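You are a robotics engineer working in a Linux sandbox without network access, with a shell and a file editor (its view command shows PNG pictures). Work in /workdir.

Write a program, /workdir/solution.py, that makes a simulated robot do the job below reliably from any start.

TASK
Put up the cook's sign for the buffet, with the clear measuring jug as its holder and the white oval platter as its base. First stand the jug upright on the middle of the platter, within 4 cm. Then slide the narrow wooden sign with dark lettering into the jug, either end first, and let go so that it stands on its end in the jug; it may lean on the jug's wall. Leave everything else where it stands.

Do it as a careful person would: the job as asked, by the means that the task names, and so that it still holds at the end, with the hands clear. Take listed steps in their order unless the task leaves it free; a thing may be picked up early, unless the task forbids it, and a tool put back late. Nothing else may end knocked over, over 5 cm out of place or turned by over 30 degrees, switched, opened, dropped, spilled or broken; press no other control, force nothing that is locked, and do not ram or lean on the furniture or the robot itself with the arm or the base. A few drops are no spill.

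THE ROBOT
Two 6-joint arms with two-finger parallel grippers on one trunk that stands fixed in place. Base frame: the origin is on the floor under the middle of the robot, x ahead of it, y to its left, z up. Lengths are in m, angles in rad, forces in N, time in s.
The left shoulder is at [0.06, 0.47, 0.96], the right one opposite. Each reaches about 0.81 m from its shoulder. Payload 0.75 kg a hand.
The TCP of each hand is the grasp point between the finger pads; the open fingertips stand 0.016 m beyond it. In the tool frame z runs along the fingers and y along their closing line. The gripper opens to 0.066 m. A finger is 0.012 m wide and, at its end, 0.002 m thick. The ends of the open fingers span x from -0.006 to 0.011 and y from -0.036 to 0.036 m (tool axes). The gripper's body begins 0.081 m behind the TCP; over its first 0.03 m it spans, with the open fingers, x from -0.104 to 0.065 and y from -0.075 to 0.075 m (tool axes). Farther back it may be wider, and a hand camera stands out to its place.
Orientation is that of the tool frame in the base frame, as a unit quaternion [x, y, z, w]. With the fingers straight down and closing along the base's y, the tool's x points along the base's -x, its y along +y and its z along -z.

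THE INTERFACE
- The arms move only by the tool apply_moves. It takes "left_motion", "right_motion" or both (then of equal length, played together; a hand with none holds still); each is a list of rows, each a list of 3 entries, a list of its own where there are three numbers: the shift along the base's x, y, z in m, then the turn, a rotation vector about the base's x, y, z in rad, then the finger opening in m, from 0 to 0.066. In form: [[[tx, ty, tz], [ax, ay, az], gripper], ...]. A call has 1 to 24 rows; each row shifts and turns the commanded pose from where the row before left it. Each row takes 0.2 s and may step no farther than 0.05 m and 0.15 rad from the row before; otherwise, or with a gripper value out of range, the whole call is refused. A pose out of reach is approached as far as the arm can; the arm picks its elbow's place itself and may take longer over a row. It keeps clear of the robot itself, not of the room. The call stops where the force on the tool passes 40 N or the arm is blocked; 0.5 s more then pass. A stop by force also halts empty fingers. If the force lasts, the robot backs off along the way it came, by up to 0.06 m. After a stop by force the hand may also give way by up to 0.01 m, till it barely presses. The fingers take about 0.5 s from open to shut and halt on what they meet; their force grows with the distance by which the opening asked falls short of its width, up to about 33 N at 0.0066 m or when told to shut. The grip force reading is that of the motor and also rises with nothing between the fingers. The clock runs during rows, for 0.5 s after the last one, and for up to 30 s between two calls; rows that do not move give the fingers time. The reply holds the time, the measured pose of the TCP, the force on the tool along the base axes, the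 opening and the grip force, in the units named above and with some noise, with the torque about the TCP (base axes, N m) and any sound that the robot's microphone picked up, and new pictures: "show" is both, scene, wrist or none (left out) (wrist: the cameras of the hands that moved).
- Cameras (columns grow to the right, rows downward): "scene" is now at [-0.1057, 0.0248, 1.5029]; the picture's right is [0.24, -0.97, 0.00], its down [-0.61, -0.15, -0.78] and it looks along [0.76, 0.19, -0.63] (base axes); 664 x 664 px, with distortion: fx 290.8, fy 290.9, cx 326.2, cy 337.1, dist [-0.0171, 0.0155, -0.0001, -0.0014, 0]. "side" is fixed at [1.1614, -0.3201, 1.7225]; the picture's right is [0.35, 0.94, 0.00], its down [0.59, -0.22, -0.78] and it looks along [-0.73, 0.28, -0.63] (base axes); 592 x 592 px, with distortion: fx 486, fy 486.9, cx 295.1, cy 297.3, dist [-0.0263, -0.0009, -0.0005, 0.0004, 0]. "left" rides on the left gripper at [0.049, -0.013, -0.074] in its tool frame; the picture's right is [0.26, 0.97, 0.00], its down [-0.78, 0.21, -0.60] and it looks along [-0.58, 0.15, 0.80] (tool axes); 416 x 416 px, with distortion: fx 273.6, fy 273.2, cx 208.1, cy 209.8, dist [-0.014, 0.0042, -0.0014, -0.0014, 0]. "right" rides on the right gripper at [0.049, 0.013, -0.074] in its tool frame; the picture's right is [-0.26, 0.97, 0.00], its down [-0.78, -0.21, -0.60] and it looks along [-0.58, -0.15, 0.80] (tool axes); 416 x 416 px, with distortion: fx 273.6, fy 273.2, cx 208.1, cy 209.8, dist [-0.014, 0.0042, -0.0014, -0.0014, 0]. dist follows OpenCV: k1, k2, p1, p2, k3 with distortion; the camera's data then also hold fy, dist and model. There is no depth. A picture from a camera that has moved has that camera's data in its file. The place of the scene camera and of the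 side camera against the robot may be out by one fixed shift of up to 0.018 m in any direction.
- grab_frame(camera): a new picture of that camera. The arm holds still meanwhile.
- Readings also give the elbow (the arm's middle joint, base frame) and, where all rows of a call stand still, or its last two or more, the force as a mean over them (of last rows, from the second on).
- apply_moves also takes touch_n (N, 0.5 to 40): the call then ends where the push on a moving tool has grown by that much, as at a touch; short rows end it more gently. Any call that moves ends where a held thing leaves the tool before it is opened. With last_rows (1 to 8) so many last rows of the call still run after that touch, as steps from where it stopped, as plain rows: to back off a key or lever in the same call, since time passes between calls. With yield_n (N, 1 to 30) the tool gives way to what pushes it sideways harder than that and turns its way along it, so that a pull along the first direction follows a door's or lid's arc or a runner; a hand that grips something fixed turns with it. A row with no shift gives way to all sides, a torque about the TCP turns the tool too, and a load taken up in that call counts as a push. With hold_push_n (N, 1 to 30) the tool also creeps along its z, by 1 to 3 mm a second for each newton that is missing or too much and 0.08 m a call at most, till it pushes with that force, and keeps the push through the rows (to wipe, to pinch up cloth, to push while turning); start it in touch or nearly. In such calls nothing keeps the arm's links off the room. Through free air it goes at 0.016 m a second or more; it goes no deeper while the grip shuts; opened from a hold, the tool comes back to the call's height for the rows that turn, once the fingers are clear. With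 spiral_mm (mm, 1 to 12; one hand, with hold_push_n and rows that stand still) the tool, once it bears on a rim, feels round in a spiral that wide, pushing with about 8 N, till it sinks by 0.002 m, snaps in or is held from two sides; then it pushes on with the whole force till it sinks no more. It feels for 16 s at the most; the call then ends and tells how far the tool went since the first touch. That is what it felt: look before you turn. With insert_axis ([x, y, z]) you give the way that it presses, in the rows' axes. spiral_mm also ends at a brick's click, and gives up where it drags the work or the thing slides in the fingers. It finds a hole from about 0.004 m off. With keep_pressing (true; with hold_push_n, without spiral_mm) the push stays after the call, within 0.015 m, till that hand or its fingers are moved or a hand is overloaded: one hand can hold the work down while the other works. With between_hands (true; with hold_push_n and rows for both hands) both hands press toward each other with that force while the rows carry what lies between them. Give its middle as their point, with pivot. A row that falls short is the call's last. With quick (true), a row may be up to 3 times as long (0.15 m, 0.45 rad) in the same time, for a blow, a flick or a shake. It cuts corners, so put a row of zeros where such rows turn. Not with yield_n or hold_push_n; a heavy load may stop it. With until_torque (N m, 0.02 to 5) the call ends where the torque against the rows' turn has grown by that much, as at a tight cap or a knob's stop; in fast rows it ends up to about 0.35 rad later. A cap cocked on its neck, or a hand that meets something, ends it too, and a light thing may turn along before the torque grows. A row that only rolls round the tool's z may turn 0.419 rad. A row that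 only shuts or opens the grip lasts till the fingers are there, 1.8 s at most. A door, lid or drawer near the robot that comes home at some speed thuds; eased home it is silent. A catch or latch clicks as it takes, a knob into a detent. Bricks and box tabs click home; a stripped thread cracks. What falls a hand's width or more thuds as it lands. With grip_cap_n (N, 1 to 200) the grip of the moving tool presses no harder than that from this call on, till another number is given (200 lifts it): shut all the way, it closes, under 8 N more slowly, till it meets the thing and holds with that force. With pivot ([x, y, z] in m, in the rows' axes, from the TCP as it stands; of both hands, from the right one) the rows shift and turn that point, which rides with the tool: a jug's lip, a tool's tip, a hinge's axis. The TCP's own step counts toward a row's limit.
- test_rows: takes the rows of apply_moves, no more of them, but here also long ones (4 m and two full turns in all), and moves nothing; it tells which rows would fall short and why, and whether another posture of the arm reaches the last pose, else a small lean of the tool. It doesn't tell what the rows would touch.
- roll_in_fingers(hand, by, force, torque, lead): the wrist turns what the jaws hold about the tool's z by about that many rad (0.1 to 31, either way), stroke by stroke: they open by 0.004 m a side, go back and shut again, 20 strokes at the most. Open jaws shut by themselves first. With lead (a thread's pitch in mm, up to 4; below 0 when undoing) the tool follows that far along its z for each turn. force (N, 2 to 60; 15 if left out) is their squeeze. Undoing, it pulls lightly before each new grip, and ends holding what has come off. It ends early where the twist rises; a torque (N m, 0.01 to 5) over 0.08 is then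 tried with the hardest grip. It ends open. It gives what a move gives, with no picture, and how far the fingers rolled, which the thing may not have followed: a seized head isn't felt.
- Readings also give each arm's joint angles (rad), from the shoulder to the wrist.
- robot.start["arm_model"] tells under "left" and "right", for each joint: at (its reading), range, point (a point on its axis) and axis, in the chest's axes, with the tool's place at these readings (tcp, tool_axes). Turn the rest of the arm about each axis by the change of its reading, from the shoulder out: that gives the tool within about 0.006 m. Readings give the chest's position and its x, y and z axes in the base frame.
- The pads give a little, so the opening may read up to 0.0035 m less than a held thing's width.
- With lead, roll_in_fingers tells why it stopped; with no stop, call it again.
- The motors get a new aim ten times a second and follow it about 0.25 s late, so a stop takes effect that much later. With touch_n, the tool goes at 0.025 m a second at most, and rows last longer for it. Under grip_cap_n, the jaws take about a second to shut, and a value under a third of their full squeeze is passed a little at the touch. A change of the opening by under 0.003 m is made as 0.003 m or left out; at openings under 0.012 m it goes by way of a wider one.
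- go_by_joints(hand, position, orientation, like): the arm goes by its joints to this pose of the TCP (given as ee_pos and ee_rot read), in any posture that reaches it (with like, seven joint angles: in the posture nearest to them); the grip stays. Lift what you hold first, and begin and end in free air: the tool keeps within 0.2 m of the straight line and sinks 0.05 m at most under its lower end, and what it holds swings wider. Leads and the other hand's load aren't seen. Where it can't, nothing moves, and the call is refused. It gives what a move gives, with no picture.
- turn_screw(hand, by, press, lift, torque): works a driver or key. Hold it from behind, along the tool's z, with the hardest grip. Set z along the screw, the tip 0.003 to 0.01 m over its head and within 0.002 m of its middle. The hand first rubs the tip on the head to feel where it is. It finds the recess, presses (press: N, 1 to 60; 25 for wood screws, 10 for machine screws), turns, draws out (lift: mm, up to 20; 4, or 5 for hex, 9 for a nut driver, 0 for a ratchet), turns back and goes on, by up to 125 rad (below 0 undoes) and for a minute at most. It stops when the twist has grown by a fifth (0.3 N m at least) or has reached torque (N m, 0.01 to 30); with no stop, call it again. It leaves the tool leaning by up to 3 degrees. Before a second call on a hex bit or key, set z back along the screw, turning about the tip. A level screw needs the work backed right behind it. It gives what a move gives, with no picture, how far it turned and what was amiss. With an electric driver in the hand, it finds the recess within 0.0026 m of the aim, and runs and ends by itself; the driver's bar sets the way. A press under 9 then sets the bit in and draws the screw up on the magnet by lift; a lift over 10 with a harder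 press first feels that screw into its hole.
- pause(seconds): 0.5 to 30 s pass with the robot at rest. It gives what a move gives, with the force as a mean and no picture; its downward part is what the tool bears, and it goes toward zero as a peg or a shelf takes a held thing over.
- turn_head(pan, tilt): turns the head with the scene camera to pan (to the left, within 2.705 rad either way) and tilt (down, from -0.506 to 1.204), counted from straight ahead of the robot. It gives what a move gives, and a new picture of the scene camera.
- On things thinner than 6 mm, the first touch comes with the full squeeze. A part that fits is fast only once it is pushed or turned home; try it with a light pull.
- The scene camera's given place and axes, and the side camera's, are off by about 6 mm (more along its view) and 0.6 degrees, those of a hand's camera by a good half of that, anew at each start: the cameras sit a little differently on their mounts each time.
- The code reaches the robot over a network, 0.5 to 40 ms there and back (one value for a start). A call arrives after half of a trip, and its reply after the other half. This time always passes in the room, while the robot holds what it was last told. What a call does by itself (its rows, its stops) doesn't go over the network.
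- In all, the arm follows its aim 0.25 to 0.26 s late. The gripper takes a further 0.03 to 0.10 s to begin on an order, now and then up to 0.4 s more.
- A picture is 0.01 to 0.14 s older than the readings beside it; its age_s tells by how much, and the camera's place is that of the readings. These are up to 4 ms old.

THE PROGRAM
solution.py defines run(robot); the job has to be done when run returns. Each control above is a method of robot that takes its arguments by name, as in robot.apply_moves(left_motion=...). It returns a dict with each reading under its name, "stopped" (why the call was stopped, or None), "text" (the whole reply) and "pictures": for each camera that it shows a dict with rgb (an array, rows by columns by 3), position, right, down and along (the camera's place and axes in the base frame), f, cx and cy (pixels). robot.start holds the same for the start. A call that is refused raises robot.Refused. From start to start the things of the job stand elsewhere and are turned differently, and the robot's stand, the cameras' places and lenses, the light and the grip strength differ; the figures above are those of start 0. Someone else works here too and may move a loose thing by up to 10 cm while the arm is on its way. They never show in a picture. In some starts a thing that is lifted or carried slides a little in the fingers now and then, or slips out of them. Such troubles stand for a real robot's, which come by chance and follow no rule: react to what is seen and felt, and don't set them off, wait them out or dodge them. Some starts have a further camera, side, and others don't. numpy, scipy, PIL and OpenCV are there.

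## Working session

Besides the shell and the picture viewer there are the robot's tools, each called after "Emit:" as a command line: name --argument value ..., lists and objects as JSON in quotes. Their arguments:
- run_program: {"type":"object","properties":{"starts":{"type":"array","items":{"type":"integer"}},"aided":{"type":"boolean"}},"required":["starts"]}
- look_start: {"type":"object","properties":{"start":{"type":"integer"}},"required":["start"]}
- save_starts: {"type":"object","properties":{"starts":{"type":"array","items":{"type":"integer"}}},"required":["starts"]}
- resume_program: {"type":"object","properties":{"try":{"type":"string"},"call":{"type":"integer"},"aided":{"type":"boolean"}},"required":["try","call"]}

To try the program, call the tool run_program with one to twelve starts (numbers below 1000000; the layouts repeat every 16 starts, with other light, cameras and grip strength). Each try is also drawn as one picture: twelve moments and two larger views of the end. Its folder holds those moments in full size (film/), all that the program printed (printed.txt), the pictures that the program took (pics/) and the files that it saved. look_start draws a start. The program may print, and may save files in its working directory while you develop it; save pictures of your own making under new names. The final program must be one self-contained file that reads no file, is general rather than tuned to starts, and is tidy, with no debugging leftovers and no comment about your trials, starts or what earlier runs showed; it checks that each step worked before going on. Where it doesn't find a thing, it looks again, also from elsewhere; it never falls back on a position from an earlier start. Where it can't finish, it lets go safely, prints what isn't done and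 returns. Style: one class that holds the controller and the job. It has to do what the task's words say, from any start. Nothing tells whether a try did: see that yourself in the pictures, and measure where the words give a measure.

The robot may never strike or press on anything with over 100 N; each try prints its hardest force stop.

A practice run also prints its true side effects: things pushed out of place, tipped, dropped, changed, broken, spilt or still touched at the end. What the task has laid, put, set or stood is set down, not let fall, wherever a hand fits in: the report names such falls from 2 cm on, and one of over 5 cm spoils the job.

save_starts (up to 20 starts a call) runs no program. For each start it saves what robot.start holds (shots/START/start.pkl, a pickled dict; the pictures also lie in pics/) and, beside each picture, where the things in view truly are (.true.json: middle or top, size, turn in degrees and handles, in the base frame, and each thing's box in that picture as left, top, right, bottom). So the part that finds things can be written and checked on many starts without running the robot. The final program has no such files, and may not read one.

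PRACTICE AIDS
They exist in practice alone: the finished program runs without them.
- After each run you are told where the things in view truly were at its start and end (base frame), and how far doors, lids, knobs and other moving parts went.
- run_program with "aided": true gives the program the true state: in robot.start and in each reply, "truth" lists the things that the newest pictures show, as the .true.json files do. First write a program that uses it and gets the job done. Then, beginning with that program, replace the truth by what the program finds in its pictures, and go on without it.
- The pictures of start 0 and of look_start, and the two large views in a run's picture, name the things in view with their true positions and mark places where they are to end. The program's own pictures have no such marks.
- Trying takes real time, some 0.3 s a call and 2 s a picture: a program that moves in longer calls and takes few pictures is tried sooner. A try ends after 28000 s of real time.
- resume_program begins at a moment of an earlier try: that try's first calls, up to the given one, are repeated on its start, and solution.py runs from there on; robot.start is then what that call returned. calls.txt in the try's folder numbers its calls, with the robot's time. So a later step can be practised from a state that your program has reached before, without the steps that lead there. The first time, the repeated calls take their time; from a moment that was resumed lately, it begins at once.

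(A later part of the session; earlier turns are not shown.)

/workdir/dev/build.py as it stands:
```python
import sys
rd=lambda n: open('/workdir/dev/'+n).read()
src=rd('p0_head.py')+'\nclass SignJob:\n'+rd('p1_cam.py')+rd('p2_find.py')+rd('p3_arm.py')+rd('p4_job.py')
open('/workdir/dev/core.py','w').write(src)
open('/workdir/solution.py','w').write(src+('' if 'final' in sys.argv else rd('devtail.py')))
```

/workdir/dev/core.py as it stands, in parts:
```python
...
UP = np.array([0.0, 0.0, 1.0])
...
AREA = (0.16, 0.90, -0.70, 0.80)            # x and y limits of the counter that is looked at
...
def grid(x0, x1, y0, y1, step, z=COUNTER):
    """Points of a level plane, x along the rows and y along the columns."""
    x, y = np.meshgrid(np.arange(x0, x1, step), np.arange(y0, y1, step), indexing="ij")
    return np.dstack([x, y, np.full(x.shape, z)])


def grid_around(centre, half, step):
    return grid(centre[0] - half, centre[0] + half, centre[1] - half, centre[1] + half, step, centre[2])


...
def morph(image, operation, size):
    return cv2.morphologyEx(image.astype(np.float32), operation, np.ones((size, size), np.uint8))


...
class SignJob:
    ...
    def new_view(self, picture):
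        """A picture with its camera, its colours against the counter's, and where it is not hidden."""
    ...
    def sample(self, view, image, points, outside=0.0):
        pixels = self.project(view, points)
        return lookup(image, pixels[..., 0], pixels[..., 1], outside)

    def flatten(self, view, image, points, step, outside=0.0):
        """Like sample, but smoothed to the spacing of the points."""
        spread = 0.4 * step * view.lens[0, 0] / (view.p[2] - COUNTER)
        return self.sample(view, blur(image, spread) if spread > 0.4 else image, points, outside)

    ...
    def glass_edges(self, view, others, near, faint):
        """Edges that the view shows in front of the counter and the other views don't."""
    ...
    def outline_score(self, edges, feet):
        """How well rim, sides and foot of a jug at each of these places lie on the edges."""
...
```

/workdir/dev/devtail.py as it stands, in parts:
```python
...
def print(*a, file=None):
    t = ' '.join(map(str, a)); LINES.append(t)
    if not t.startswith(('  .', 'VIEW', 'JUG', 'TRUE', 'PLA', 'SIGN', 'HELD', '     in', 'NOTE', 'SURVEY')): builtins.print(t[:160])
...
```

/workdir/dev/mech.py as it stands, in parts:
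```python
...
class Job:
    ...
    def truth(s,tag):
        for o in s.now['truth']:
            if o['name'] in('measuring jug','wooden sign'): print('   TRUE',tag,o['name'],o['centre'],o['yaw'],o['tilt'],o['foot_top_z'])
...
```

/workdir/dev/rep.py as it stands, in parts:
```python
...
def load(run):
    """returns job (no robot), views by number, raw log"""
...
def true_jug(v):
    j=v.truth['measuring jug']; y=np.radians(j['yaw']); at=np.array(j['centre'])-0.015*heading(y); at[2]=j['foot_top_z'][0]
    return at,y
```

Emit:
resume_program --try "011_start5" --call 58 --aided true

```text
start 5: the program ran to its end; ended at 96 s after 10 calls; force stops 0; side effects: none; picture: runs/012_start5/film.png
truly, at the start (base frame, m): measuring jug middle [0.406, -0.117, 0.982], turned -117.0 degrees; serving platter middle [0.578, 0.336, 0.924], turned 97.0 degrees; wooden sign middle [0.358, 0.196, 0.932], turned -62.0 degrees; dial middle [0.62, -0.46, 0.958], turned to 0.0 degrees (shut 0.0, open 355.0); kitchen timer middle [0.62, -0.46, 0.927], turned -105.0 degrees
truly, at the end (base frame, m): measuring jug middle [0.446, -0.008, 0.982], turned -149.0 degrees; serving platter middle [0.578, 0.336, 0.924], turned 97.0 degrees; wooden sign middle [0.358, 0.196, 0.932], turned -62.0 degrees; pan unit drawer middle [0.556, 0.42, 0.786], slid to 0.0 (shut 0.0, open 0.495); bamboo board middle [0.895, 0.357, 0.919], turned -90.0 degrees; dial middle [0.62, -0.46, 0.958], turned to 0.0 degrees (shut 0.0, open 355.0); electric skillet middle [0.918, 0.369, 0.992], turned -90.0 degrees; heat dial middle [0.906, 0.164, 1.003], turned to 40.0 degrees (shut 0.0, open 220.0); heat control middle [0.915, 0.196, 0.98], turned -90.0 degrees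; glass lid middle [0.92, 0.363, 1.093], turned -109.0 degrees; kitchen timer middle [0.62, -0.46, 0.927], turned -105.0 degrees; tongs lock ring middle [0.773, -0.024, 0.929], slid to -0.0 (shut 0.0, open 0.013); green tomato slice middle [0.65, 0.709, 0.92], turned 98.0 degrees
truly, parts that move: dial turns from 0 (shut) to 355 (open) degrees: 0 at the start, 0 to 0 on the way, 0 at the end; top linen unit drawer slides from 0 (shut) to 495 (open) mm: 0 at the start, 0 to 0 on the way, 0 at the end; tongs lock ring slides from 0 (shut) to 13 (open) mm: -0 at the start, -0 to -0 on the way, -0 at the end; second linen unit drawer slides from 0 (shut) to 495 (open) mm: 0 at the start, 0 to 0 on the way, 0 at the end; pan unit drawer slides from 0 (shut) to 495 (open) mm: 0 at the start, 0 to 0 on the way, 0 at the end; heat dial turns from 0 (shut) to 220 (open) degrees: 40 at the start, 40 to 40 on the way, 40 at the end
87.4 [0.3972, 0.0367, 1.0691] 0.0053 21.1   jug [0.442, 0.037, 0.995] y=-89.0 t=12 z=0.909 tter [0.578, 0.336, 0.924] y=97.0 t=0 z=0.91 sign [0.358, 0.196, 0.932] y=-62.0 t=0 z=0.91
88.8 [0.4104, 0.0634, 1.0808] 0.0 25.9 stopped in row 2 (left hand): the held thing left the tool; the commanded pose is now the measured one  jug [0.446, -0.008, 0.982] y=-149.0 t=0 z=0.91 tter [0.578, 0.336, 0.924] y=97.0 t=0 z=0.91 sign [0.358, 0.196, 0.932] y=-62.0 t=0 z=0.91
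89.7 [0.4287, 0.0901, 1.0649] 0.0 26.0   jug [0.446, -0.008, 0.982] y=-149.0 t=0 z=0.91 tter [0.578, 0.336, 0.924] y=97.0 t=0 z=0.91 sign [0.358, 0.196, 0.932] y=-62.0 t=0 z=0.91
90.6 [0.4456, 0.1199, 1.0542] 0.0 25.1   jug [0.446, -0.008, 0.982] y=-149.0 t=0 z=0.91 tter [0.578, 0.336, 0.924] y=97.0 t=0 z=0.91 sign [0.358, 0.196, 0.932] y=-62.0 t=0 z=0.91
91.5 [0.4617, 0.1503, 1.0551] 0.0 25.5   jug [0.446, -0.008, 0.982] y=-149.0 t=0 z=0.91 tter [0.578, 0.336, 0.924] y=97.0 t=0 z=0.91 sign [0.358, 0.196, 0.932] y=-62.0 t=0 z=0.91
92.4 [0.4792, 0.1795, 1.0558] 0.0 25.8   jug [0.446, -0.008, 0.982] y=-149.0 t=0 z=0.91 tter [0.578, 0.336, 0.924] y=97.0 t=0 z=0.91 sign [0.358, 0.196, 0.932] y=-62.0 t=0 z=0.91
93.3 [0.4951, 0.2101, 1.0562] 0.0 26.0   jug [0.446, -0.008, 0.982] y=-149.0 t=0 z=0.91 tter [0.578, 0.336, 0.924] y=97.0 t=0 z=0.91 sign [0.358, 0.196, 0.932] y=-62.0 t=0 z=0.91
94.2 [0.5116, 0.2406, 1.0483] 0.0 25.5   jug [0.446, -0.008, 0.982] y=-149.0 t=0 z=0.91 tter [0.578, 0.336, 0.924] y=97.0 t=0 z=0.91 sign [0.358, 0.196, 0.932] y=-62.0 t=0 z=0.91
95.2 [0.5291, 0.2719, 1.0334] 0.0 25.5   jug [0.446, -0.008, 0.982] y=-149.0 t=0 z=0.91 tter [0.578, 0.336, 0.924] y=97.0 t=0 z=0.91 sign [0.358, 0.196, 0.932] y=-62.0 t=0 z=0.91
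96.1 [0.5388, 0.2876, 1.0329] 0.0 26.2   jug [0.446, -0.008, 0.982] y=-149.0 t=0 z=0.91 tter [0.578, 0.336, 0.924] y=97.0 t=0 z=0.91 sign [0.358, 0.196, 0.932] y=-62.0 t=0 z=0.91
```

```bash
cd /workdir/dev; python3 build.py; cat > t24.py <<'E'
from rep import *
for run in sys.argv[1:]:
    run=run.rstrip('/').split('/')[-1]
    job,views,log=load(run); calls=[e for e in log if e[0] not in('view','find_jug','note')]
    scenes=[v for v in views.values() if v.cam=='scene']; before=None; ops=[]
    for v in scenes:
        now=[c[2] for c in calls[:v.n+1] if 'time' in c[2]][-1]
        if min(now['left_opening'],now['right_opening'])>.06 and abs(now['left_ee_pos'][1]-.47)<.01 and abs(now['right_ee_pos'][1]+.47)<.01: before=v
        if .001<now['left_opening']<.012:
            at,y=true_jug(v); j=v.truth['measuring jug']; at[2]=j['centre'][2]-.0725
            e=job.glass_edges(v,[before],at,.02); drops=np.arange(-.03,.031,.006); S=[]
            for d in drops:
                feet=grid_around(at-d*UP+[-.004,0,0],.006,.002).reshape(-1,3); S.append(job.outline_score(e,feet).max())
            print(run,v.n,'tilt',j['tilt'],np.round(S,2))
    last=None
    for c in calls:
        r=c[2]
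        if 'time' not in r: continue
        o=min(r['left_opening'],r['right_opening'])
        if o<.012: ops.append(round(o*1000,1))
        elif ops and ops[-1]!='|': ops.append('|')
    print('   ',*ops)
E
python3 t24.py ../runs/011_* ../runs/010_start{3,7}
```

```text
011_start0 59 tilt 1 [0.15 0.17 0.21 0.27 0.34 0.34 0.34 0.3  0.3  0.29 0.22]
    10.6 10.6 7.0 7.0 6.7 | 6.7 6.7 6.7 6.7 6.7 6.7 |
011_start10 88 tilt 1 [0.17 0.18 0.22 0.25 0.3  0.33 0.33 0.32 0.3  0.25 0.2 ]
    3.3 3.3 2.6 2.6 2.6 | 4.4 4.4 4.4 4.4 4.4 | 6.7 6.7 6.7 6.7 6.7 6.7 |
011_start11 66 tilt 3 [0.21 0.2  0.24 0.3  0.37 0.38 0.38 0.33 0.26 0.21 0.19]
    5.3 5.3 3.1 3.1 3.1 3.1 3.1 3.1 | 4.8 4.8 3.9 3.9 4.1 | 0.0 |
011_start12 40 tilt 4 [0.14 0.17 0.21 0.25 0.32 0.35 0.35 0.34 0.26 0.23 0.16]
    5.8 5.8 5.8 5.8 5.8 | 5.1 4.5 4.5 4.5 4.5 4.5 |
011_start13 42 tilt 4 [0.19 0.22 0.22 0.28 0.28 0.28 0.29 0.31 0.31 0.26 0.21]
    5.9 5.9 5.9 5.9 5.9 5.9 | 5.2 4.9 4.9 4.9 4.9 |
011_start14 51 tilt 4 [0.2  0.2  0.24 0.29 0.34 0.36 0.33 0.29 0.24 0.23 0.21]
    5.4 4.6 3.8 3.8 3.8 | 6.2 6.2 5.1 5.1 5.1 5.1 |
011_start15 41 tilt 7 [0.15 0.18 0.24 0.27 0.27 0.26 0.23 0.16 0.12 0.1  0.14]
    5.5 5.5 5.5 5.5 5.5 | 4.1 2.9 2.5 2.7 2.7 |
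011_start5 60 tilt 64 [0.07 0.06 0.05 0.04 0.03 0.03 0.04 0.04 0.05 0.04 0.04]
011_start5 64 tilt 64 [0.06 0.06 0.05 0.04 0.04 0.05 0.05 0.04 0.04 0.03 0.03]
    5.9 5.6 5.6 5.6 5.6 | 5.3 5.0 2.3 2.3 2.3 2.3 2.3 |
011_start6 49 tilt 3 [0.14 0.2  0.25 0.31 0.35 0.36 0.36 0.31 0.25 0.22 0.22]
    5.5 5.2 5.2 5.2 5.2 5.2 | 3.8 3.5 3.5 3.5 3.5 3.5 |
011_start8 41 tilt 5 [0.17 0.18 0.21 0.25 0.29 0.31 0.32 0.28 0.26 0.23 0.24]
    5.6 5.4 5.4 5.4 5.4 5.4 | 5.4 5.3 4.0 4.0 4.0 4.0 |
010_start3 166 tilt 1 [0.18 0.2  0.22 0.27 0.33 0.33 0.32 0.27 0.22 0.17 0.19]
    5.5 5.5 4.3 3.6 3.7 3.9 | 6.8 6.7 6.6 6.6 6.6 | 6.0 5.9 5.3 5.3 5.3 5.3 |
010_start7 74 tilt 2 [0.15 0.18 0.21 0.29 0.33 0.34 0.33 0.33 0.3  0.23 0.21]
    9.7 7.6 6.1 5.9 5.9 | 5.9 5.7 5.7 5.7 5.7 5.7 5.7 |
```

```bash
cd /workdir/dev; cat > t25.py <<'E'
from rep import *
T=[]
for run in sys.argv[1:]:
    job,views,log=load(run); calls=[e for e in log if e[0] not in('view','find_jug','note')]
    for v in views.values():
        now=[c[2] for c in calls[:v.n+1] if 'time' in c[2]][-1]
        if v.cam=='left' and .001<now['left_opening']<.012: T.append(v.rgb[...,::-1].astype(np.uint8)); break
cv2.imwrite('/tmp/a.png',np.hstack(T))
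E
rm -f /tmp/a.png; python3 t25.py 011_start6 011_start15 011_start5
```

```text
(no output)
```

View /tmp/a.png

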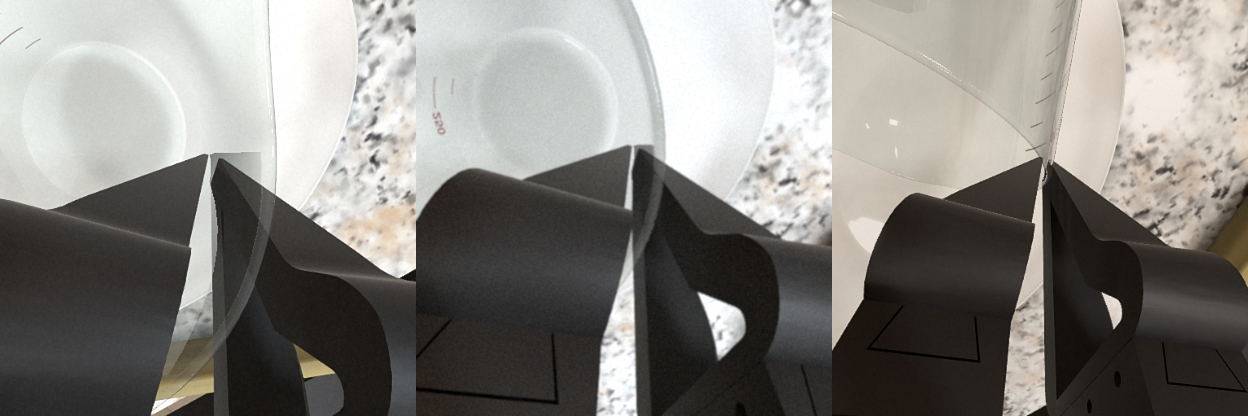

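```bash
cd /workdir/dev; cat > t26.py <<'E'
import pickle,sys,numpy as np
from scipy.spatial.transform import Rotation as Ro
np.set_printoptions(precision=1,suppress=True,linewidth=200)
for run in sys.argv[1:]:
    log=pickle.load(open(f'{run}/log.pkl','rb')); line=[]; ref=None
    for name,kw,r in log:
        if name in('view','find_jug','note') or 'time' not in r: continue
        hs=[h for h in('left','right') if 0.001<r[h+'_opening']<.012]; j=[o for o in r.get('truth',[]) if o['name']=='measuring jug']
        if hs and j and 'hold_push_n' not in kw:
            h=hs[0]; d=r[h+'_ee_pos'][2]-j[0]['centre'][2]; t=np.degrees(np.arccos(-Ro.from_quat(r[h+'_ee_rot']).as_matrix()[2,2]))
            if ref is None: ref=d; line.append(f'[{h[0]}{t:.0f}]')
            else: line.append(f"{(d-ref)*1000:.0f}/{j[0]['tilt']}")
        elif not hs: ref=None
    print(run[-8:],*line)
E
python3 t26.py ../runs/011_* ../runs/010_* ../runs/009_*
```

```text
1_start0 [l50] 1/0 -0/7 -1/7 [l29] 2/0 3/1 3/1 4/0
_start10 [r21] 1/2 12/1 13/1 [l23] 1/2 0/3 1/3 [l33] 0/0 1/1 0/1 1/1
_start11 [r19] 0/1 17/3 17/1 17/1 17/1 17/1 [l27] 0/1 1/3 0/4
_start12 [r24] 0/1 -0/1 1/0 [l24] 4/4 4/4 4/4 5/4
_start13 [r22] 1/1 0/2 -0/1 -0/2 [l18] 6/4 7/4 8/4
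_start14 [r20] 6/4 7/6 6/6 [l27] -0/1 3/4 3/4 3/4
_start15 [r20] 0/2 -1/2 -0/2 [l21] 15/3 18/7 17/6
1_start5 [r20] 2/2 2/3 2/3 [l21] 3/4 -5/64 -4/64 -5/64 -7/65
1_start6 [r25] 0/1 -0/1 -1/1 -0/1 [l18] 1/3 1/3 1/3 2/3
1_start8 [r20] 1/1 6/1 7/0 7/1 [l24] 0/1 0/5 -0/5 1/5
0_start0
_start10 [r21] 2/1 2/1 2/1 2/1 [l33] 1/2 2/2 1/2 -0/3
0_start3 [r21] 1/2 22/4 21/2 19/1 [l34] 1/1 -1/2 -1/2 [l34] 1/0 2/1 2/2 1/2
0_start7 [r50] 2/2 -1/6 -1/6 [l20] 1/2 2/2 2/2 2/2 1/3
_start10 [r21] 0/2 -0/2 -0/2 -0/2
9_start2 [r50] 2/1 2/1 2/2 [l20] 0/2 -2/2 -2/2 -1/2
9_start4 [r40] 2/5 -5/11 -4/11 [l21] 2/3 2/4 2/5
9_start7 [r50] 0/1 -2/5 -1/6
```

```bash
cd /workdir/runs; for r in 011_* 010_start{3,7}; do echo -n "$r: "; grep -E "in hand|PLAN grip|PLAN insert" $r/full.txt | sed -E 's/ +in hand//; s/nominal err=.*//; s/PLAN //; s/ +/ /g' | tr '\n' ';'; echo; done | cut -c1-330; cd ../dev; cat > t27.py <<'E'
from rep import *
import pickle
T=[]
for n in (10,11,0,5):
    s=pickle.load(open(f'/workdir/shots/{n}/start.pkl','rb')); job=SignJob.__new__(SignJob); job.map=job.new_view(s['pictures']['scene'])
    step=.01; points=grid(*AREA,step)
    tone = job.flatten(job.map, job.map.tone, points, step, -9.0)
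    stone = (tone.min(axis=2) > -0.45) & (np.ptp(tone, axis=2) < 0.3)
    stone = morph(stone | (job.sample(job.map, morph(job.map.olive, cv2.MORPH_DILATE, 5), points) > 0), cv2.MORPH_CLOSE, 3)
    room=cv2.distanceTransform(np.pad(stone.astype(np.uint8), 1), cv2.DIST_L2, 5)[1:-1, 1:-1] * step
    im=job.sample(job.map,job.map.rgb,grid(*AREA,step/3))[:222,:450].astype(np.uint8)[...,::-1]
    r=cv2.resize(np.clip(room*2500,0,255).astype(np.uint8),(450,222),interpolation=cv2.INTER_NEAREST)
    T.append(np.hstack([im[::-1,::-1],cv2.cvtColor(r,cv2.COLOR_GRAY2BGR)[::-1,::-1]]))
cv2.imwrite('/tmp/a.png',np.vstack(T))
E
rm -f /tmp/a.png; python3 t27.py
```

```text
011_start0: grip cost=0.00 end=1 tilt=35 open=0.066;insert cost=0.50 aside=0.40 lean=0.12; [-56.4 0. 40.5] -> [-56.3 1. 44.1] angle [55. 53.8] ; [-56.3 1. 44.1] -> [-57.3 0.9 41. ] angle [53.8 55.9] ;
011_start10: grip cost=0.51 end=1 tilt=35 open=0.038;insert cost=0.61 aside=0.25 lean=0.24; [-54.9 -0. 40.1] -> [-56.8 -0.2 43.6] angle [55. 55.3] ; [-56.8 -0.2 43.6] -> [-54.5 -1.3 39.8] angle [55.3 56.4] ;
011_start11: grip cost=0.00 end=1 tilt=35 open=0.066;insert cost=0.52 aside=0.40 lean=0.12;
011_start12: grip cost=0.17 end=-1 tilt=35 open=0.066;insert cost=0.48 aside=-0.35 lean=0.12; [-55.6 0. 42.6] -> [-55.1 1.3 43.9] angle [55. 55.] ; [-55.1 1.3 43.9] -> [-55.4 1.8 44.8] angle [55. 55.] ;
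011_start13: grip cost=0.00 end=1 tilt=35 open=0.059;insert cost=0.36 aside=0.40 lean=0.0; [-54.5 0. 40.6] -> [-55.1 0.6 42.5] angle [55. 55.1] ; [-55.1 0.6 42.5] -> [-54.7 0.6 41.3] angle [55.1 54.9] ;
011_start14: grip cost=0.00 end=1 tilt=35 open=0.066;insert cost=0.63 aside=0.25 lean=0.12; [-53.7 -0. 41.6] -> [-53.9 0.3 40.1] angle [55. 55.8] ; [-53.9 0.3 40.1] -> [-54.8 -0.1 37.4] angle [55.8 57.5] ;
011_start15: grip cost=0.00 end=1 tilt=35 open=0.066;insert cost=0.50 aside=0.40 lean=0.0; [-53.8 0. 42.3] -> [-50.2 0.2 46.9] angle [55. 49.7] ; [-50.2 0.2 46.9] -> [-48.2 -0.1 48.2] angle [49.7 47.4] ;
011_start5: 
011_start6: grip cost=0.00 end=-1 tilt=35 open=0.066;insert cost=0.37 aside=-0.35 lean=0.0; [-54.5 -0. 40.9] -> [-55. 1.7 42.8] angle [55. 54.8] ; [-55. 1.7 42.8] -> [-55. 2. 42.8] angle [54.8 54.7] ;
011_start8: grip cost=0.00 end=1 tilt=35 open=0.066;insert cost=0.63 aside=0.40 lean=0.12; [-55.9 -0. 41.3] -> [-37.2 -0.4 64.4] angle [55. 54.9] ; [-37.2 -0.4 64.4] -> [-43.4 -0.6 61.3] angle [54.9 59.4] ;
010_start3: grip cost=0.00 end=1 tilt=35 open=0.066;grip cost=0.00 end=1 tilt=35 open=0.066;grip cost=0.00 end=1 tilt=35 open=0.066;insert cost=0.61 aside=0.25 lean=0.24; [-53.2 -0. 40.6] -> [-49.4 0.5 36. ] angle [55. 55.] ; [-49.4 0.5 36. ] -> [-51.3 1.3 37. ] angle [55. 55.8] ;
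010_start7: grip cost=0.01 end=1 tilt=35 open=0.066;grip cost=0.00 end=1 tilt=35 open=0.066;grip cost=0.01 end=1 tilt=35 open=0.066;insert cost=0.50 aside=0.40 lean=0.12; [-53.2 -0. 41.1] -> [-52.4 -0.1 41.3] angle [55. 54.1] ; [-52.4 -0.1 41.3] -> [-52.4 -0.3 39.5] angle [54.1 55.2] ;
```

View /tmp/a.png

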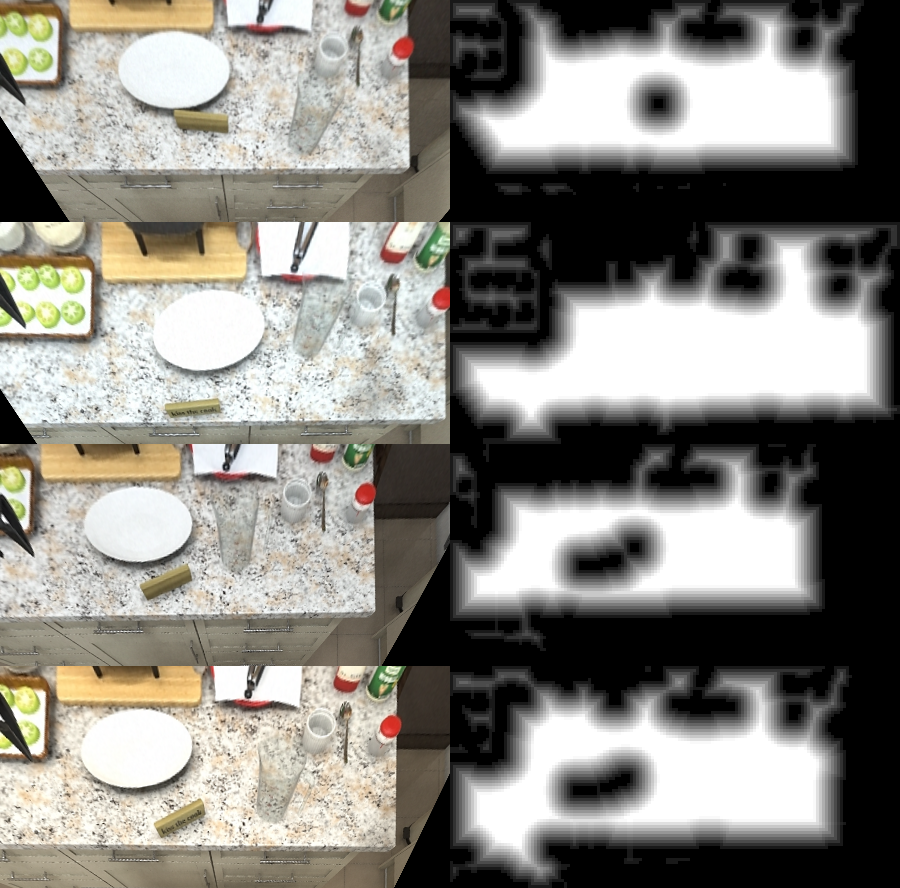

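```bash
cd /workdir/dev; ls; wc -l p*.py devtail.py; cat p0_head.py p1_cam.py
```

```text
build.py
coarse.py
core.py
devtail.py
ds.py
ds_slim.pkl
ed.py
kin.py
mech.py
mkds.py
moved.py
offline.py
old
p0_head.py
p1_cam.py
p2_find.py
p3_arm.py
p4_job.py
rep.py
replay.py
t1.py
t10.py
t11.py
t12.py
t13.py
t14.py
t15.py
t16.py
t17.py
t18.py
t19.py
t2.py
t20.py
t21.py
t22.py
t23.py
t24.py
t25.py
t26.py
t27.py
t3.py
t4.py
t5.py
t6.py
t7.py
t8.py
t9.py
vis.py
   99 p0_head.py
  175 p1_cam.py
  218 p2_find.py
  220 p3_arm.py
  430 p4_job.py
   98 devtail.py
 1240 total
"""Stand the measuring jug on the middle of the platter, then stand the wooden sign in the jug.

The counter's speckles serve as a map: every picture is matched to the first scene picture, which
tells where its camera, and so the hand, truly is. The clear jug shows where two such pictures of
the same stretch of counter differ. It is carried by its rim; the sign is carried by one end.
"""
from itertools import product
from types import SimpleNamespace as Thing

import cv2
import numpy as np
from scipy.optimize import least_squares
from scipy.spatial.transform import Rotation

UP = np.array([0.0, 0.0, 1.0])
COUNTER = 0.91                              # height of the counter top
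AREA = (0.16, 0.90, -0.70, 0.80)            # x and y limits of the counter that is looked at
OPEN = 0.066
STILL = (np.zeros(3), np.zeros(3))
LAG_RISING = np.array([0.003, -0.002, 0.002, 0.004, 0.003, 0.004])      # how far each joint trails its command
LAG_FALLING = np.array([-0.003, -0.074, -0.014, -0.004, -0.006, -0.004])    # the shoulder's is per metre of reach

PLATTER_AXES = np.array([0.18, 0.123])      # half length and half width
PLATTER_RIM, PLATTER_WELL = 0.028, 0.006    # heights over the counter
JUG_HEIGHT, JUG_FLOOR = 0.145, 0.007
JUG_FOOT, JUG_RIM = 0.047, 0.059            # outer radii
JUG_TAPER = (JUG_RIM - JUG_FOOT) / JUG_HEIGHT
JUG_SPOUT, JUG_HANDLE = 0.0715, 0.1015      # how far they stand out from the jug's axis
HANDLE_HALF = (0.0118, 0.0065)              # half width and thickness of its oval band
HANDLE_LINE = np.array([(r, 0.136) for r in (0.064, 0.069, 0.074, 0.079)]       # radii and heights along it
                       + [(0.084, 0.134), (0.089, 0.130), (0.0925, 0.124)]
                       + [(0.0935, z) for z in np.linspace(0.115, 0.04, 9)])
YAWS = np.radians(np.arange(0, 360, 3))
SIGN_HALF = np.array([0.085, 0.010, 0.0225])    # half length, thickness and width
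CORNERS = np.array(list(product((-1.0, 1.0), repeat=3)))


def turn(vector):
    return Rotation.from_rotvec(vector).as_matrix()


def turn_vector(matrix):
    return Rotation.from_matrix(matrix).as_rotvec()


def heading(angle):
    """Level unit vectors at these angles from the base's x."""
    return np.stack([np.cos(angle), np.sin(angle), np.zeros_like(angle, dtype=float)], axis=-1)


def azimuth(vector):
    return np.arctan2(vector[..., 1], vector[..., 0])


def apart(a, b):
    """Distance as seen from above."""
    return np.linalg.norm((a - b)[..., :2], axis=-1)


def leaning(direction, tilt):
    """Tool axes with the fingers leaning from straight down toward direction, camera on top."""
    ahead, c, s = heading(direction), np.cos(tilt), np.sin(tilt)
    return np.column_stack([c * ahead + s * UP, np.cross(ahead, UP), s * ahead - c * UP])


def grid(x0, x1, y0, y1, step, z=COUNTER):
    """Points of a level plane, x along the rows and y along the columns."""
    x, y = np.meshgrid(np.arange(x0, x1, step), np.arange(y0, y1, step), indexing="ij")
    return np.dstack([x, y, np.full(x.shape, z)])


def grid_around(centre, half, step):
    return grid(centre[0] - half, centre[0] + half, centre[1] - half, centre[1] + half, step, centre[2])


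def blur(image, sigma, weight=None):
    if weight is None:
        return cv2.GaussianBlur(image, (0, 0), sigma)
    return blur(image * weight, sigma) / np.maximum(blur(weight, sigma), 1e-3)


def morph(image, operation, size):
    return cv2.morphologyEx(image.astype(np.float32), operation, np.ones((size, size), np.uint8))


def lookup(image, columns, rows, outside=0.0):
    return cv2.remap(image, columns.astype(np.float32), rows.astype(np.float32), cv2.INTER_LINEAR,
                     borderValue=(outside,) * 4)


def peaks(score, points, count, spacing):
    """The best (score, point) pairs that lie at least spacing apart."""
    score, found = score.copy(), []
    for _ in range(count):
        index = np.unravel_index(score.argmax(), score.shape)
        found.append((float(score[index]), points[index].copy()))
        score[apart(points, points[index]) < spacing] = -np.inf
    return found

    # ---------------------------------------------------------------- cameras

    def new_view(self, picture):
        """A picture with its camera, its colours against the counter's, and where it is not hidden."""
        axes = np.column_stack([picture["right"], picture["down"], picture["along"]])
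        axes, place = Rotation.from_matrix(axes).as_matrix(), np.array(picture["position"], float)
        lens = np.array([[picture["f"], 0, picture["cx"]], [0, picture.get("fy", picture["f"]), picture["cy"]],
                         [0, 0, 1.0]])
        view = Thing(rgb=np.asarray(picture["rgb"], np.float32), p=place, R=axes, read_p=place, read_R=axes,
                     lens=lens, dist=np.array(picture.get("dist", np.zeros(5)), float), ties=None)
        colours = self.sample(view, view.rgb, grid(*AREA, 0.004)).reshape(-1, 3)
        low, high = colours.min(axis=1), colours.max(axis=1)
        colours = colours[(low > 0.75 * high) & (low > 110) & (high < 250)]
        white = 200.0
        if len(colours) > 100:
            white = np.median(colours[colours.sum(axis=1) >= np.median(colours.sum(axis=1))], axis=0)
        view.tone = np.log(blur(view.rgb, 0.6) / white + 0.02).astype(np.float32)
        red, green, blue = view.tone.transpose(2, 0, 1)
        olive = (green - blue > 0.2) & (red - green < 0.42 * (green - blue)) & (red - green > -0.04)
        olive &= (green > -2.3) & (green < -0.03)
        view.olive = morph(morph(olive, cv2.MORPH_CLOSE, 3), cv2.MORPH_OPEN, 3)
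        dark = morph((view.tone.max(axis=2) < -0.6) & (view.olive == 0), cv2.MORPH_OPEN, 7)
        lettered = morph((green < -0.4) & (green - blue > 0.07) & (red - green < 0.1), cv2.MORPH_OPEN, 3)
        view.clear = 1 - np.maximum(morph(dark, cv2.MORPH_DILATE, 3), lettered) * (1 - view.olive)
        return view

    @staticmethod
    def project(view, points, pose=None):
        place, axes = pose or (view.p, view.R)
        local = (points - place) @ axes
        depth = np.maximum(local[..., 2], 1e-3)
        x, y = np.clip(local[..., 0] / depth, -2, 2), np.clip(local[..., 1] / depth, -2, 2)
        k1, k2, p1, p2, k3 = view.dist
        r2 = x * x + y * y
        gain = 1 + r2 * (k1 + r2 * (k2 + r2 * k3))
        bent = np.stack([x * gain + 2 * p1 * x * y + p2 * (r2 + 2 * x * x),
                         y * gain + p1 * (r2 + 2 * y * y) + 2 * p2 * x * y], axis=-1)
        return bent * np.diag(view.lens)[:2] + view.lens[:2, 2]

    @staticmethod
    def rays(view, pixels):
        """Directions of these pixels in the camera's own axes."""
        flat = cv2.undistortPoints(np.asarray(pixels, float).reshape(-1, 1, 2), view.lens, view.dist)[:, 0]
        return np.column_stack([flat, np.ones(len(flat))])

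    @staticmethod
    def meet(origin, directions, z=COUNTER):
        """Where rays from origin meet the level plane at z."""
        return origin + directions * (z - origin[2]) / np.minimum(directions[..., 2:], -1e-3)

    def sample(self, view, image, points, outside=0.0):
        pixels = self.project(view, points)
        return lookup(image, pixels[..., 0], pixels[..., 1], outside)

    def flatten(self, view, image, points, step, outside=0.0):
        """Like sample, but smoothed to the spacing of the points."""
        spread = 0.4 * step * view.lens[0, 0] / (view.p[2] - COUNTER)
        return self.sample(view, blur(image, spread) if spread > 0.4 else image, points, outside)

    def speckles(self, view, points, step):
        """The counter's pattern as seen from above, and where it can be used."""
        steep = view.p[2] - COUNTER > 0.33 * np.linalg.norm(points - view.p, axis=2)
        usable = ((self.sample(view, view.clear * (1 - view.olive), points) > 0.99) & steep).astype(np.float32)
        grey = self.flatten(view, view.tone[..., 1].copy(), points, step)
        fine = 0.003 / step
        pattern = (blur(grey, fine, usable) - blur(grey, 4 * fine, usable)) * usable
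        return pattern / np.sqrt(blur(pattern ** 2, 8 * fine, usable) + 0.02 ** 2), usable

    def match_to_map(self, view, step, half, reach):
        """Points where patches of the view lie by its camera's pose, and where the map has them."""
        points = grid(*AREA, step)
        pattern, usable = self.speckles(view, points, step)
        chart = np.pad(self.speckles(self.map, points, step)[0], reach)
        whole = cv2.blur(usable, (2 * half + 1,) * 2, borderType=cv2.BORDER_CONSTANT) > 0.85
        whole[:half], whole[-half:], whole[:, :half], whole[:, -half:] = False, False, False, False
        stride = max(4, int(np.sqrt(whole.sum() / 400)))
        seen, mapped = [], []
        for i, j in np.argwhere(whole[::stride, ::stride]) * stride:
            patch = pattern[i - half:i + half + 1, j - half:j + half + 1]
            window = chart[i - half:i + half + 1 + 2 * reach, j - half:j + half + 1 + 2 * reach]
            fit = cv2.matchTemplate(window, patch, cv2.TM_CCORR_NORMED)
            a, b = np.unravel_index(fit.argmax(), fit.shape)
            if fit[a, b] > 0.5 and 0 < a < 2 * reach and 0 < b < 2 * reach:
                slope = np.array([fit[a + 1, b] - fit[a - 1, b], fit[a, b + 1] - fit[a, b - 1]])
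                curve = 2 * fit[a, b] - np.array([fit[a + 1, b] + fit[a - 1, b], fit[a, b + 1] + fit[a, b - 1]])
                shift = np.array([a, b]) - reach + slope / (2 * curve + 1e-6)
                seen.append(points[i, j])
                mapped.append(points[i, j] + np.append(shift * step, 0))
        return np.array(seen), np.array(mapped)

    def register(self, view):
        """Correct the view's pose so that its counter lies on the map's. False if they don't match."""
        first_p, first_R = view.p, view.R
        for step, half, reach, tolerance in ((0.003, 11, 30, 0.004), (0.002, 13, 8, 0.002), (0.002, 12, 3, 0.0015)):
            seen, mapped = self.match_to_map(view, step, half, reach)
            agree = cv2.findHomography(seen[:, :2], mapped[:, :2], cv2.RANSAC, tolerance)[1] if len(seen) > 20 else None
            if agree is None or agree.sum() < 20:
                break
            agree = agree.ravel() > 0
            rays, mapped = (seen[agree] - view.p) @ view.R, mapped[agree]

            def misfit(change):
                landed = self.meet(first_p + change[:3], rays @ (turn(change[3:]) @ first_R).T)
                return np.concatenate([(landed - mapped)[:, :2].ravel() / 0.002, change[:3] / 0.01, change[3:] / 0.07])

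            change = least_squares(misfit, np.zeros(6), loss="soft_l1", x_scale=0.01).x
            if np.linalg.norm(change[:3]) > 0.06 or np.linalg.norm(change[3:]) > 0.25:
                break
            view.p, view.R = first_p + change[:3], turn(change[3:]) @ first_R
        else:
            some = np.linspace(0, len(rays) - 1, 60).astype(int)
            view.ties = rays[some], self.project(self.map, mapped[some])
            return True
        view.p, view.R = first_p, first_R
        return False

    def adjust_map(self):
        """Refine the poses of the map's camera and of the first hand pictures together."""
        views = [self.map] + self.anchors

        def poses(changes):
            return [(v.read_p + c[:3], turn(c[3:]) @ v.read_R) for v, c in zip(views, changes.reshape(-1, 6))]

        def misfit(changes):
            map_pose, *hand_poses = poses(changes)
            parts = [changes / np.repeat([0.012, 0.008] + [0.008, 0.06] * len(hand_poses), 3)]
            for view, (place, axes) in zip(self.anchors, hand_poses):
                rays, pixels = view.ties
                parts.append((self.project(self.map, self.meet(place, rays @ axes.T), map_pose) - pixels).ravel() / 0.3)
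            return np.concatenate(parts)

        now = np.concatenate([np.append(v.p - v.read_p, turn_vector(v.R @ v.read_R.T)) for v in views])
        for view, pose in zip(views, poses(least_squares(misfit, now, loss="soft_l1", x_scale=0.01).x)):
            view.p, view.R = pose
        self.scene.p, self.scene.R = self.map.p, self.map.R

    def scene_view(self):
        view = self.new_view(self.robot.grab_frame(camera="scene")["pictures"]["scene"])
        view.p, view.R = self.map.p, self.map.R
        return view

    def hand_view(self, hand, picture=None):
        """A picture of that hand's camera. Those of an empty hand also calibrate its arm."""
        arm = self.arms[hand]
        view = self.new_view(picture or self.robot.grab_frame(camera=hand)["pictures"][hand])
        view.angles = self.angles(hand)
        view.p, view.R = self.camera_at(hand, view.angles)
        if arm.load is None and self.register(view):
            arm.views.append(view)
            if len(self.anchors) < 5:
                self.anchors.append(view)
                self.adjust_map()
            self.calibrate(hand)
        return view

    def camera_at(self, hand, q):
        arm, (p, R) = self.arms[hand], self.tool_at(hand, q)
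        return p + R @ (arm.camera[0] + arm.mount[:3]), R @ turn(arm.mount[3:]) @ arm.camera[1]

    def calibrate(self, hand):
        """Find the offsets of the arm's joints, shoulder and camera that explain where its pictures were taken."""
        arm = self.arms[hand]
        leeway = np.repeat([0.02, 0.05, 0.006, 0.003, 0.006], 3)

        def misfit(values):
            arm.offsets, arm.shift, arm.mount = np.split(values * leeway, [6, 9])
            parts = [values]
            for view in arm.views[-16:]:
                p, R = self.camera_at(hand, view.angles)
                parts += [(p - view.p) / 0.0015, turn_vector(R @ view.R.T) / 0.004]
            return np.concatenate(parts)

        start = np.concatenate([arm.offsets, arm.shift, arm.mount]) / leeway
        misfit(least_squares(misfit, start + 1e-3, loss="soft_l1", f_scale=2, max_nfev=15).x)
```

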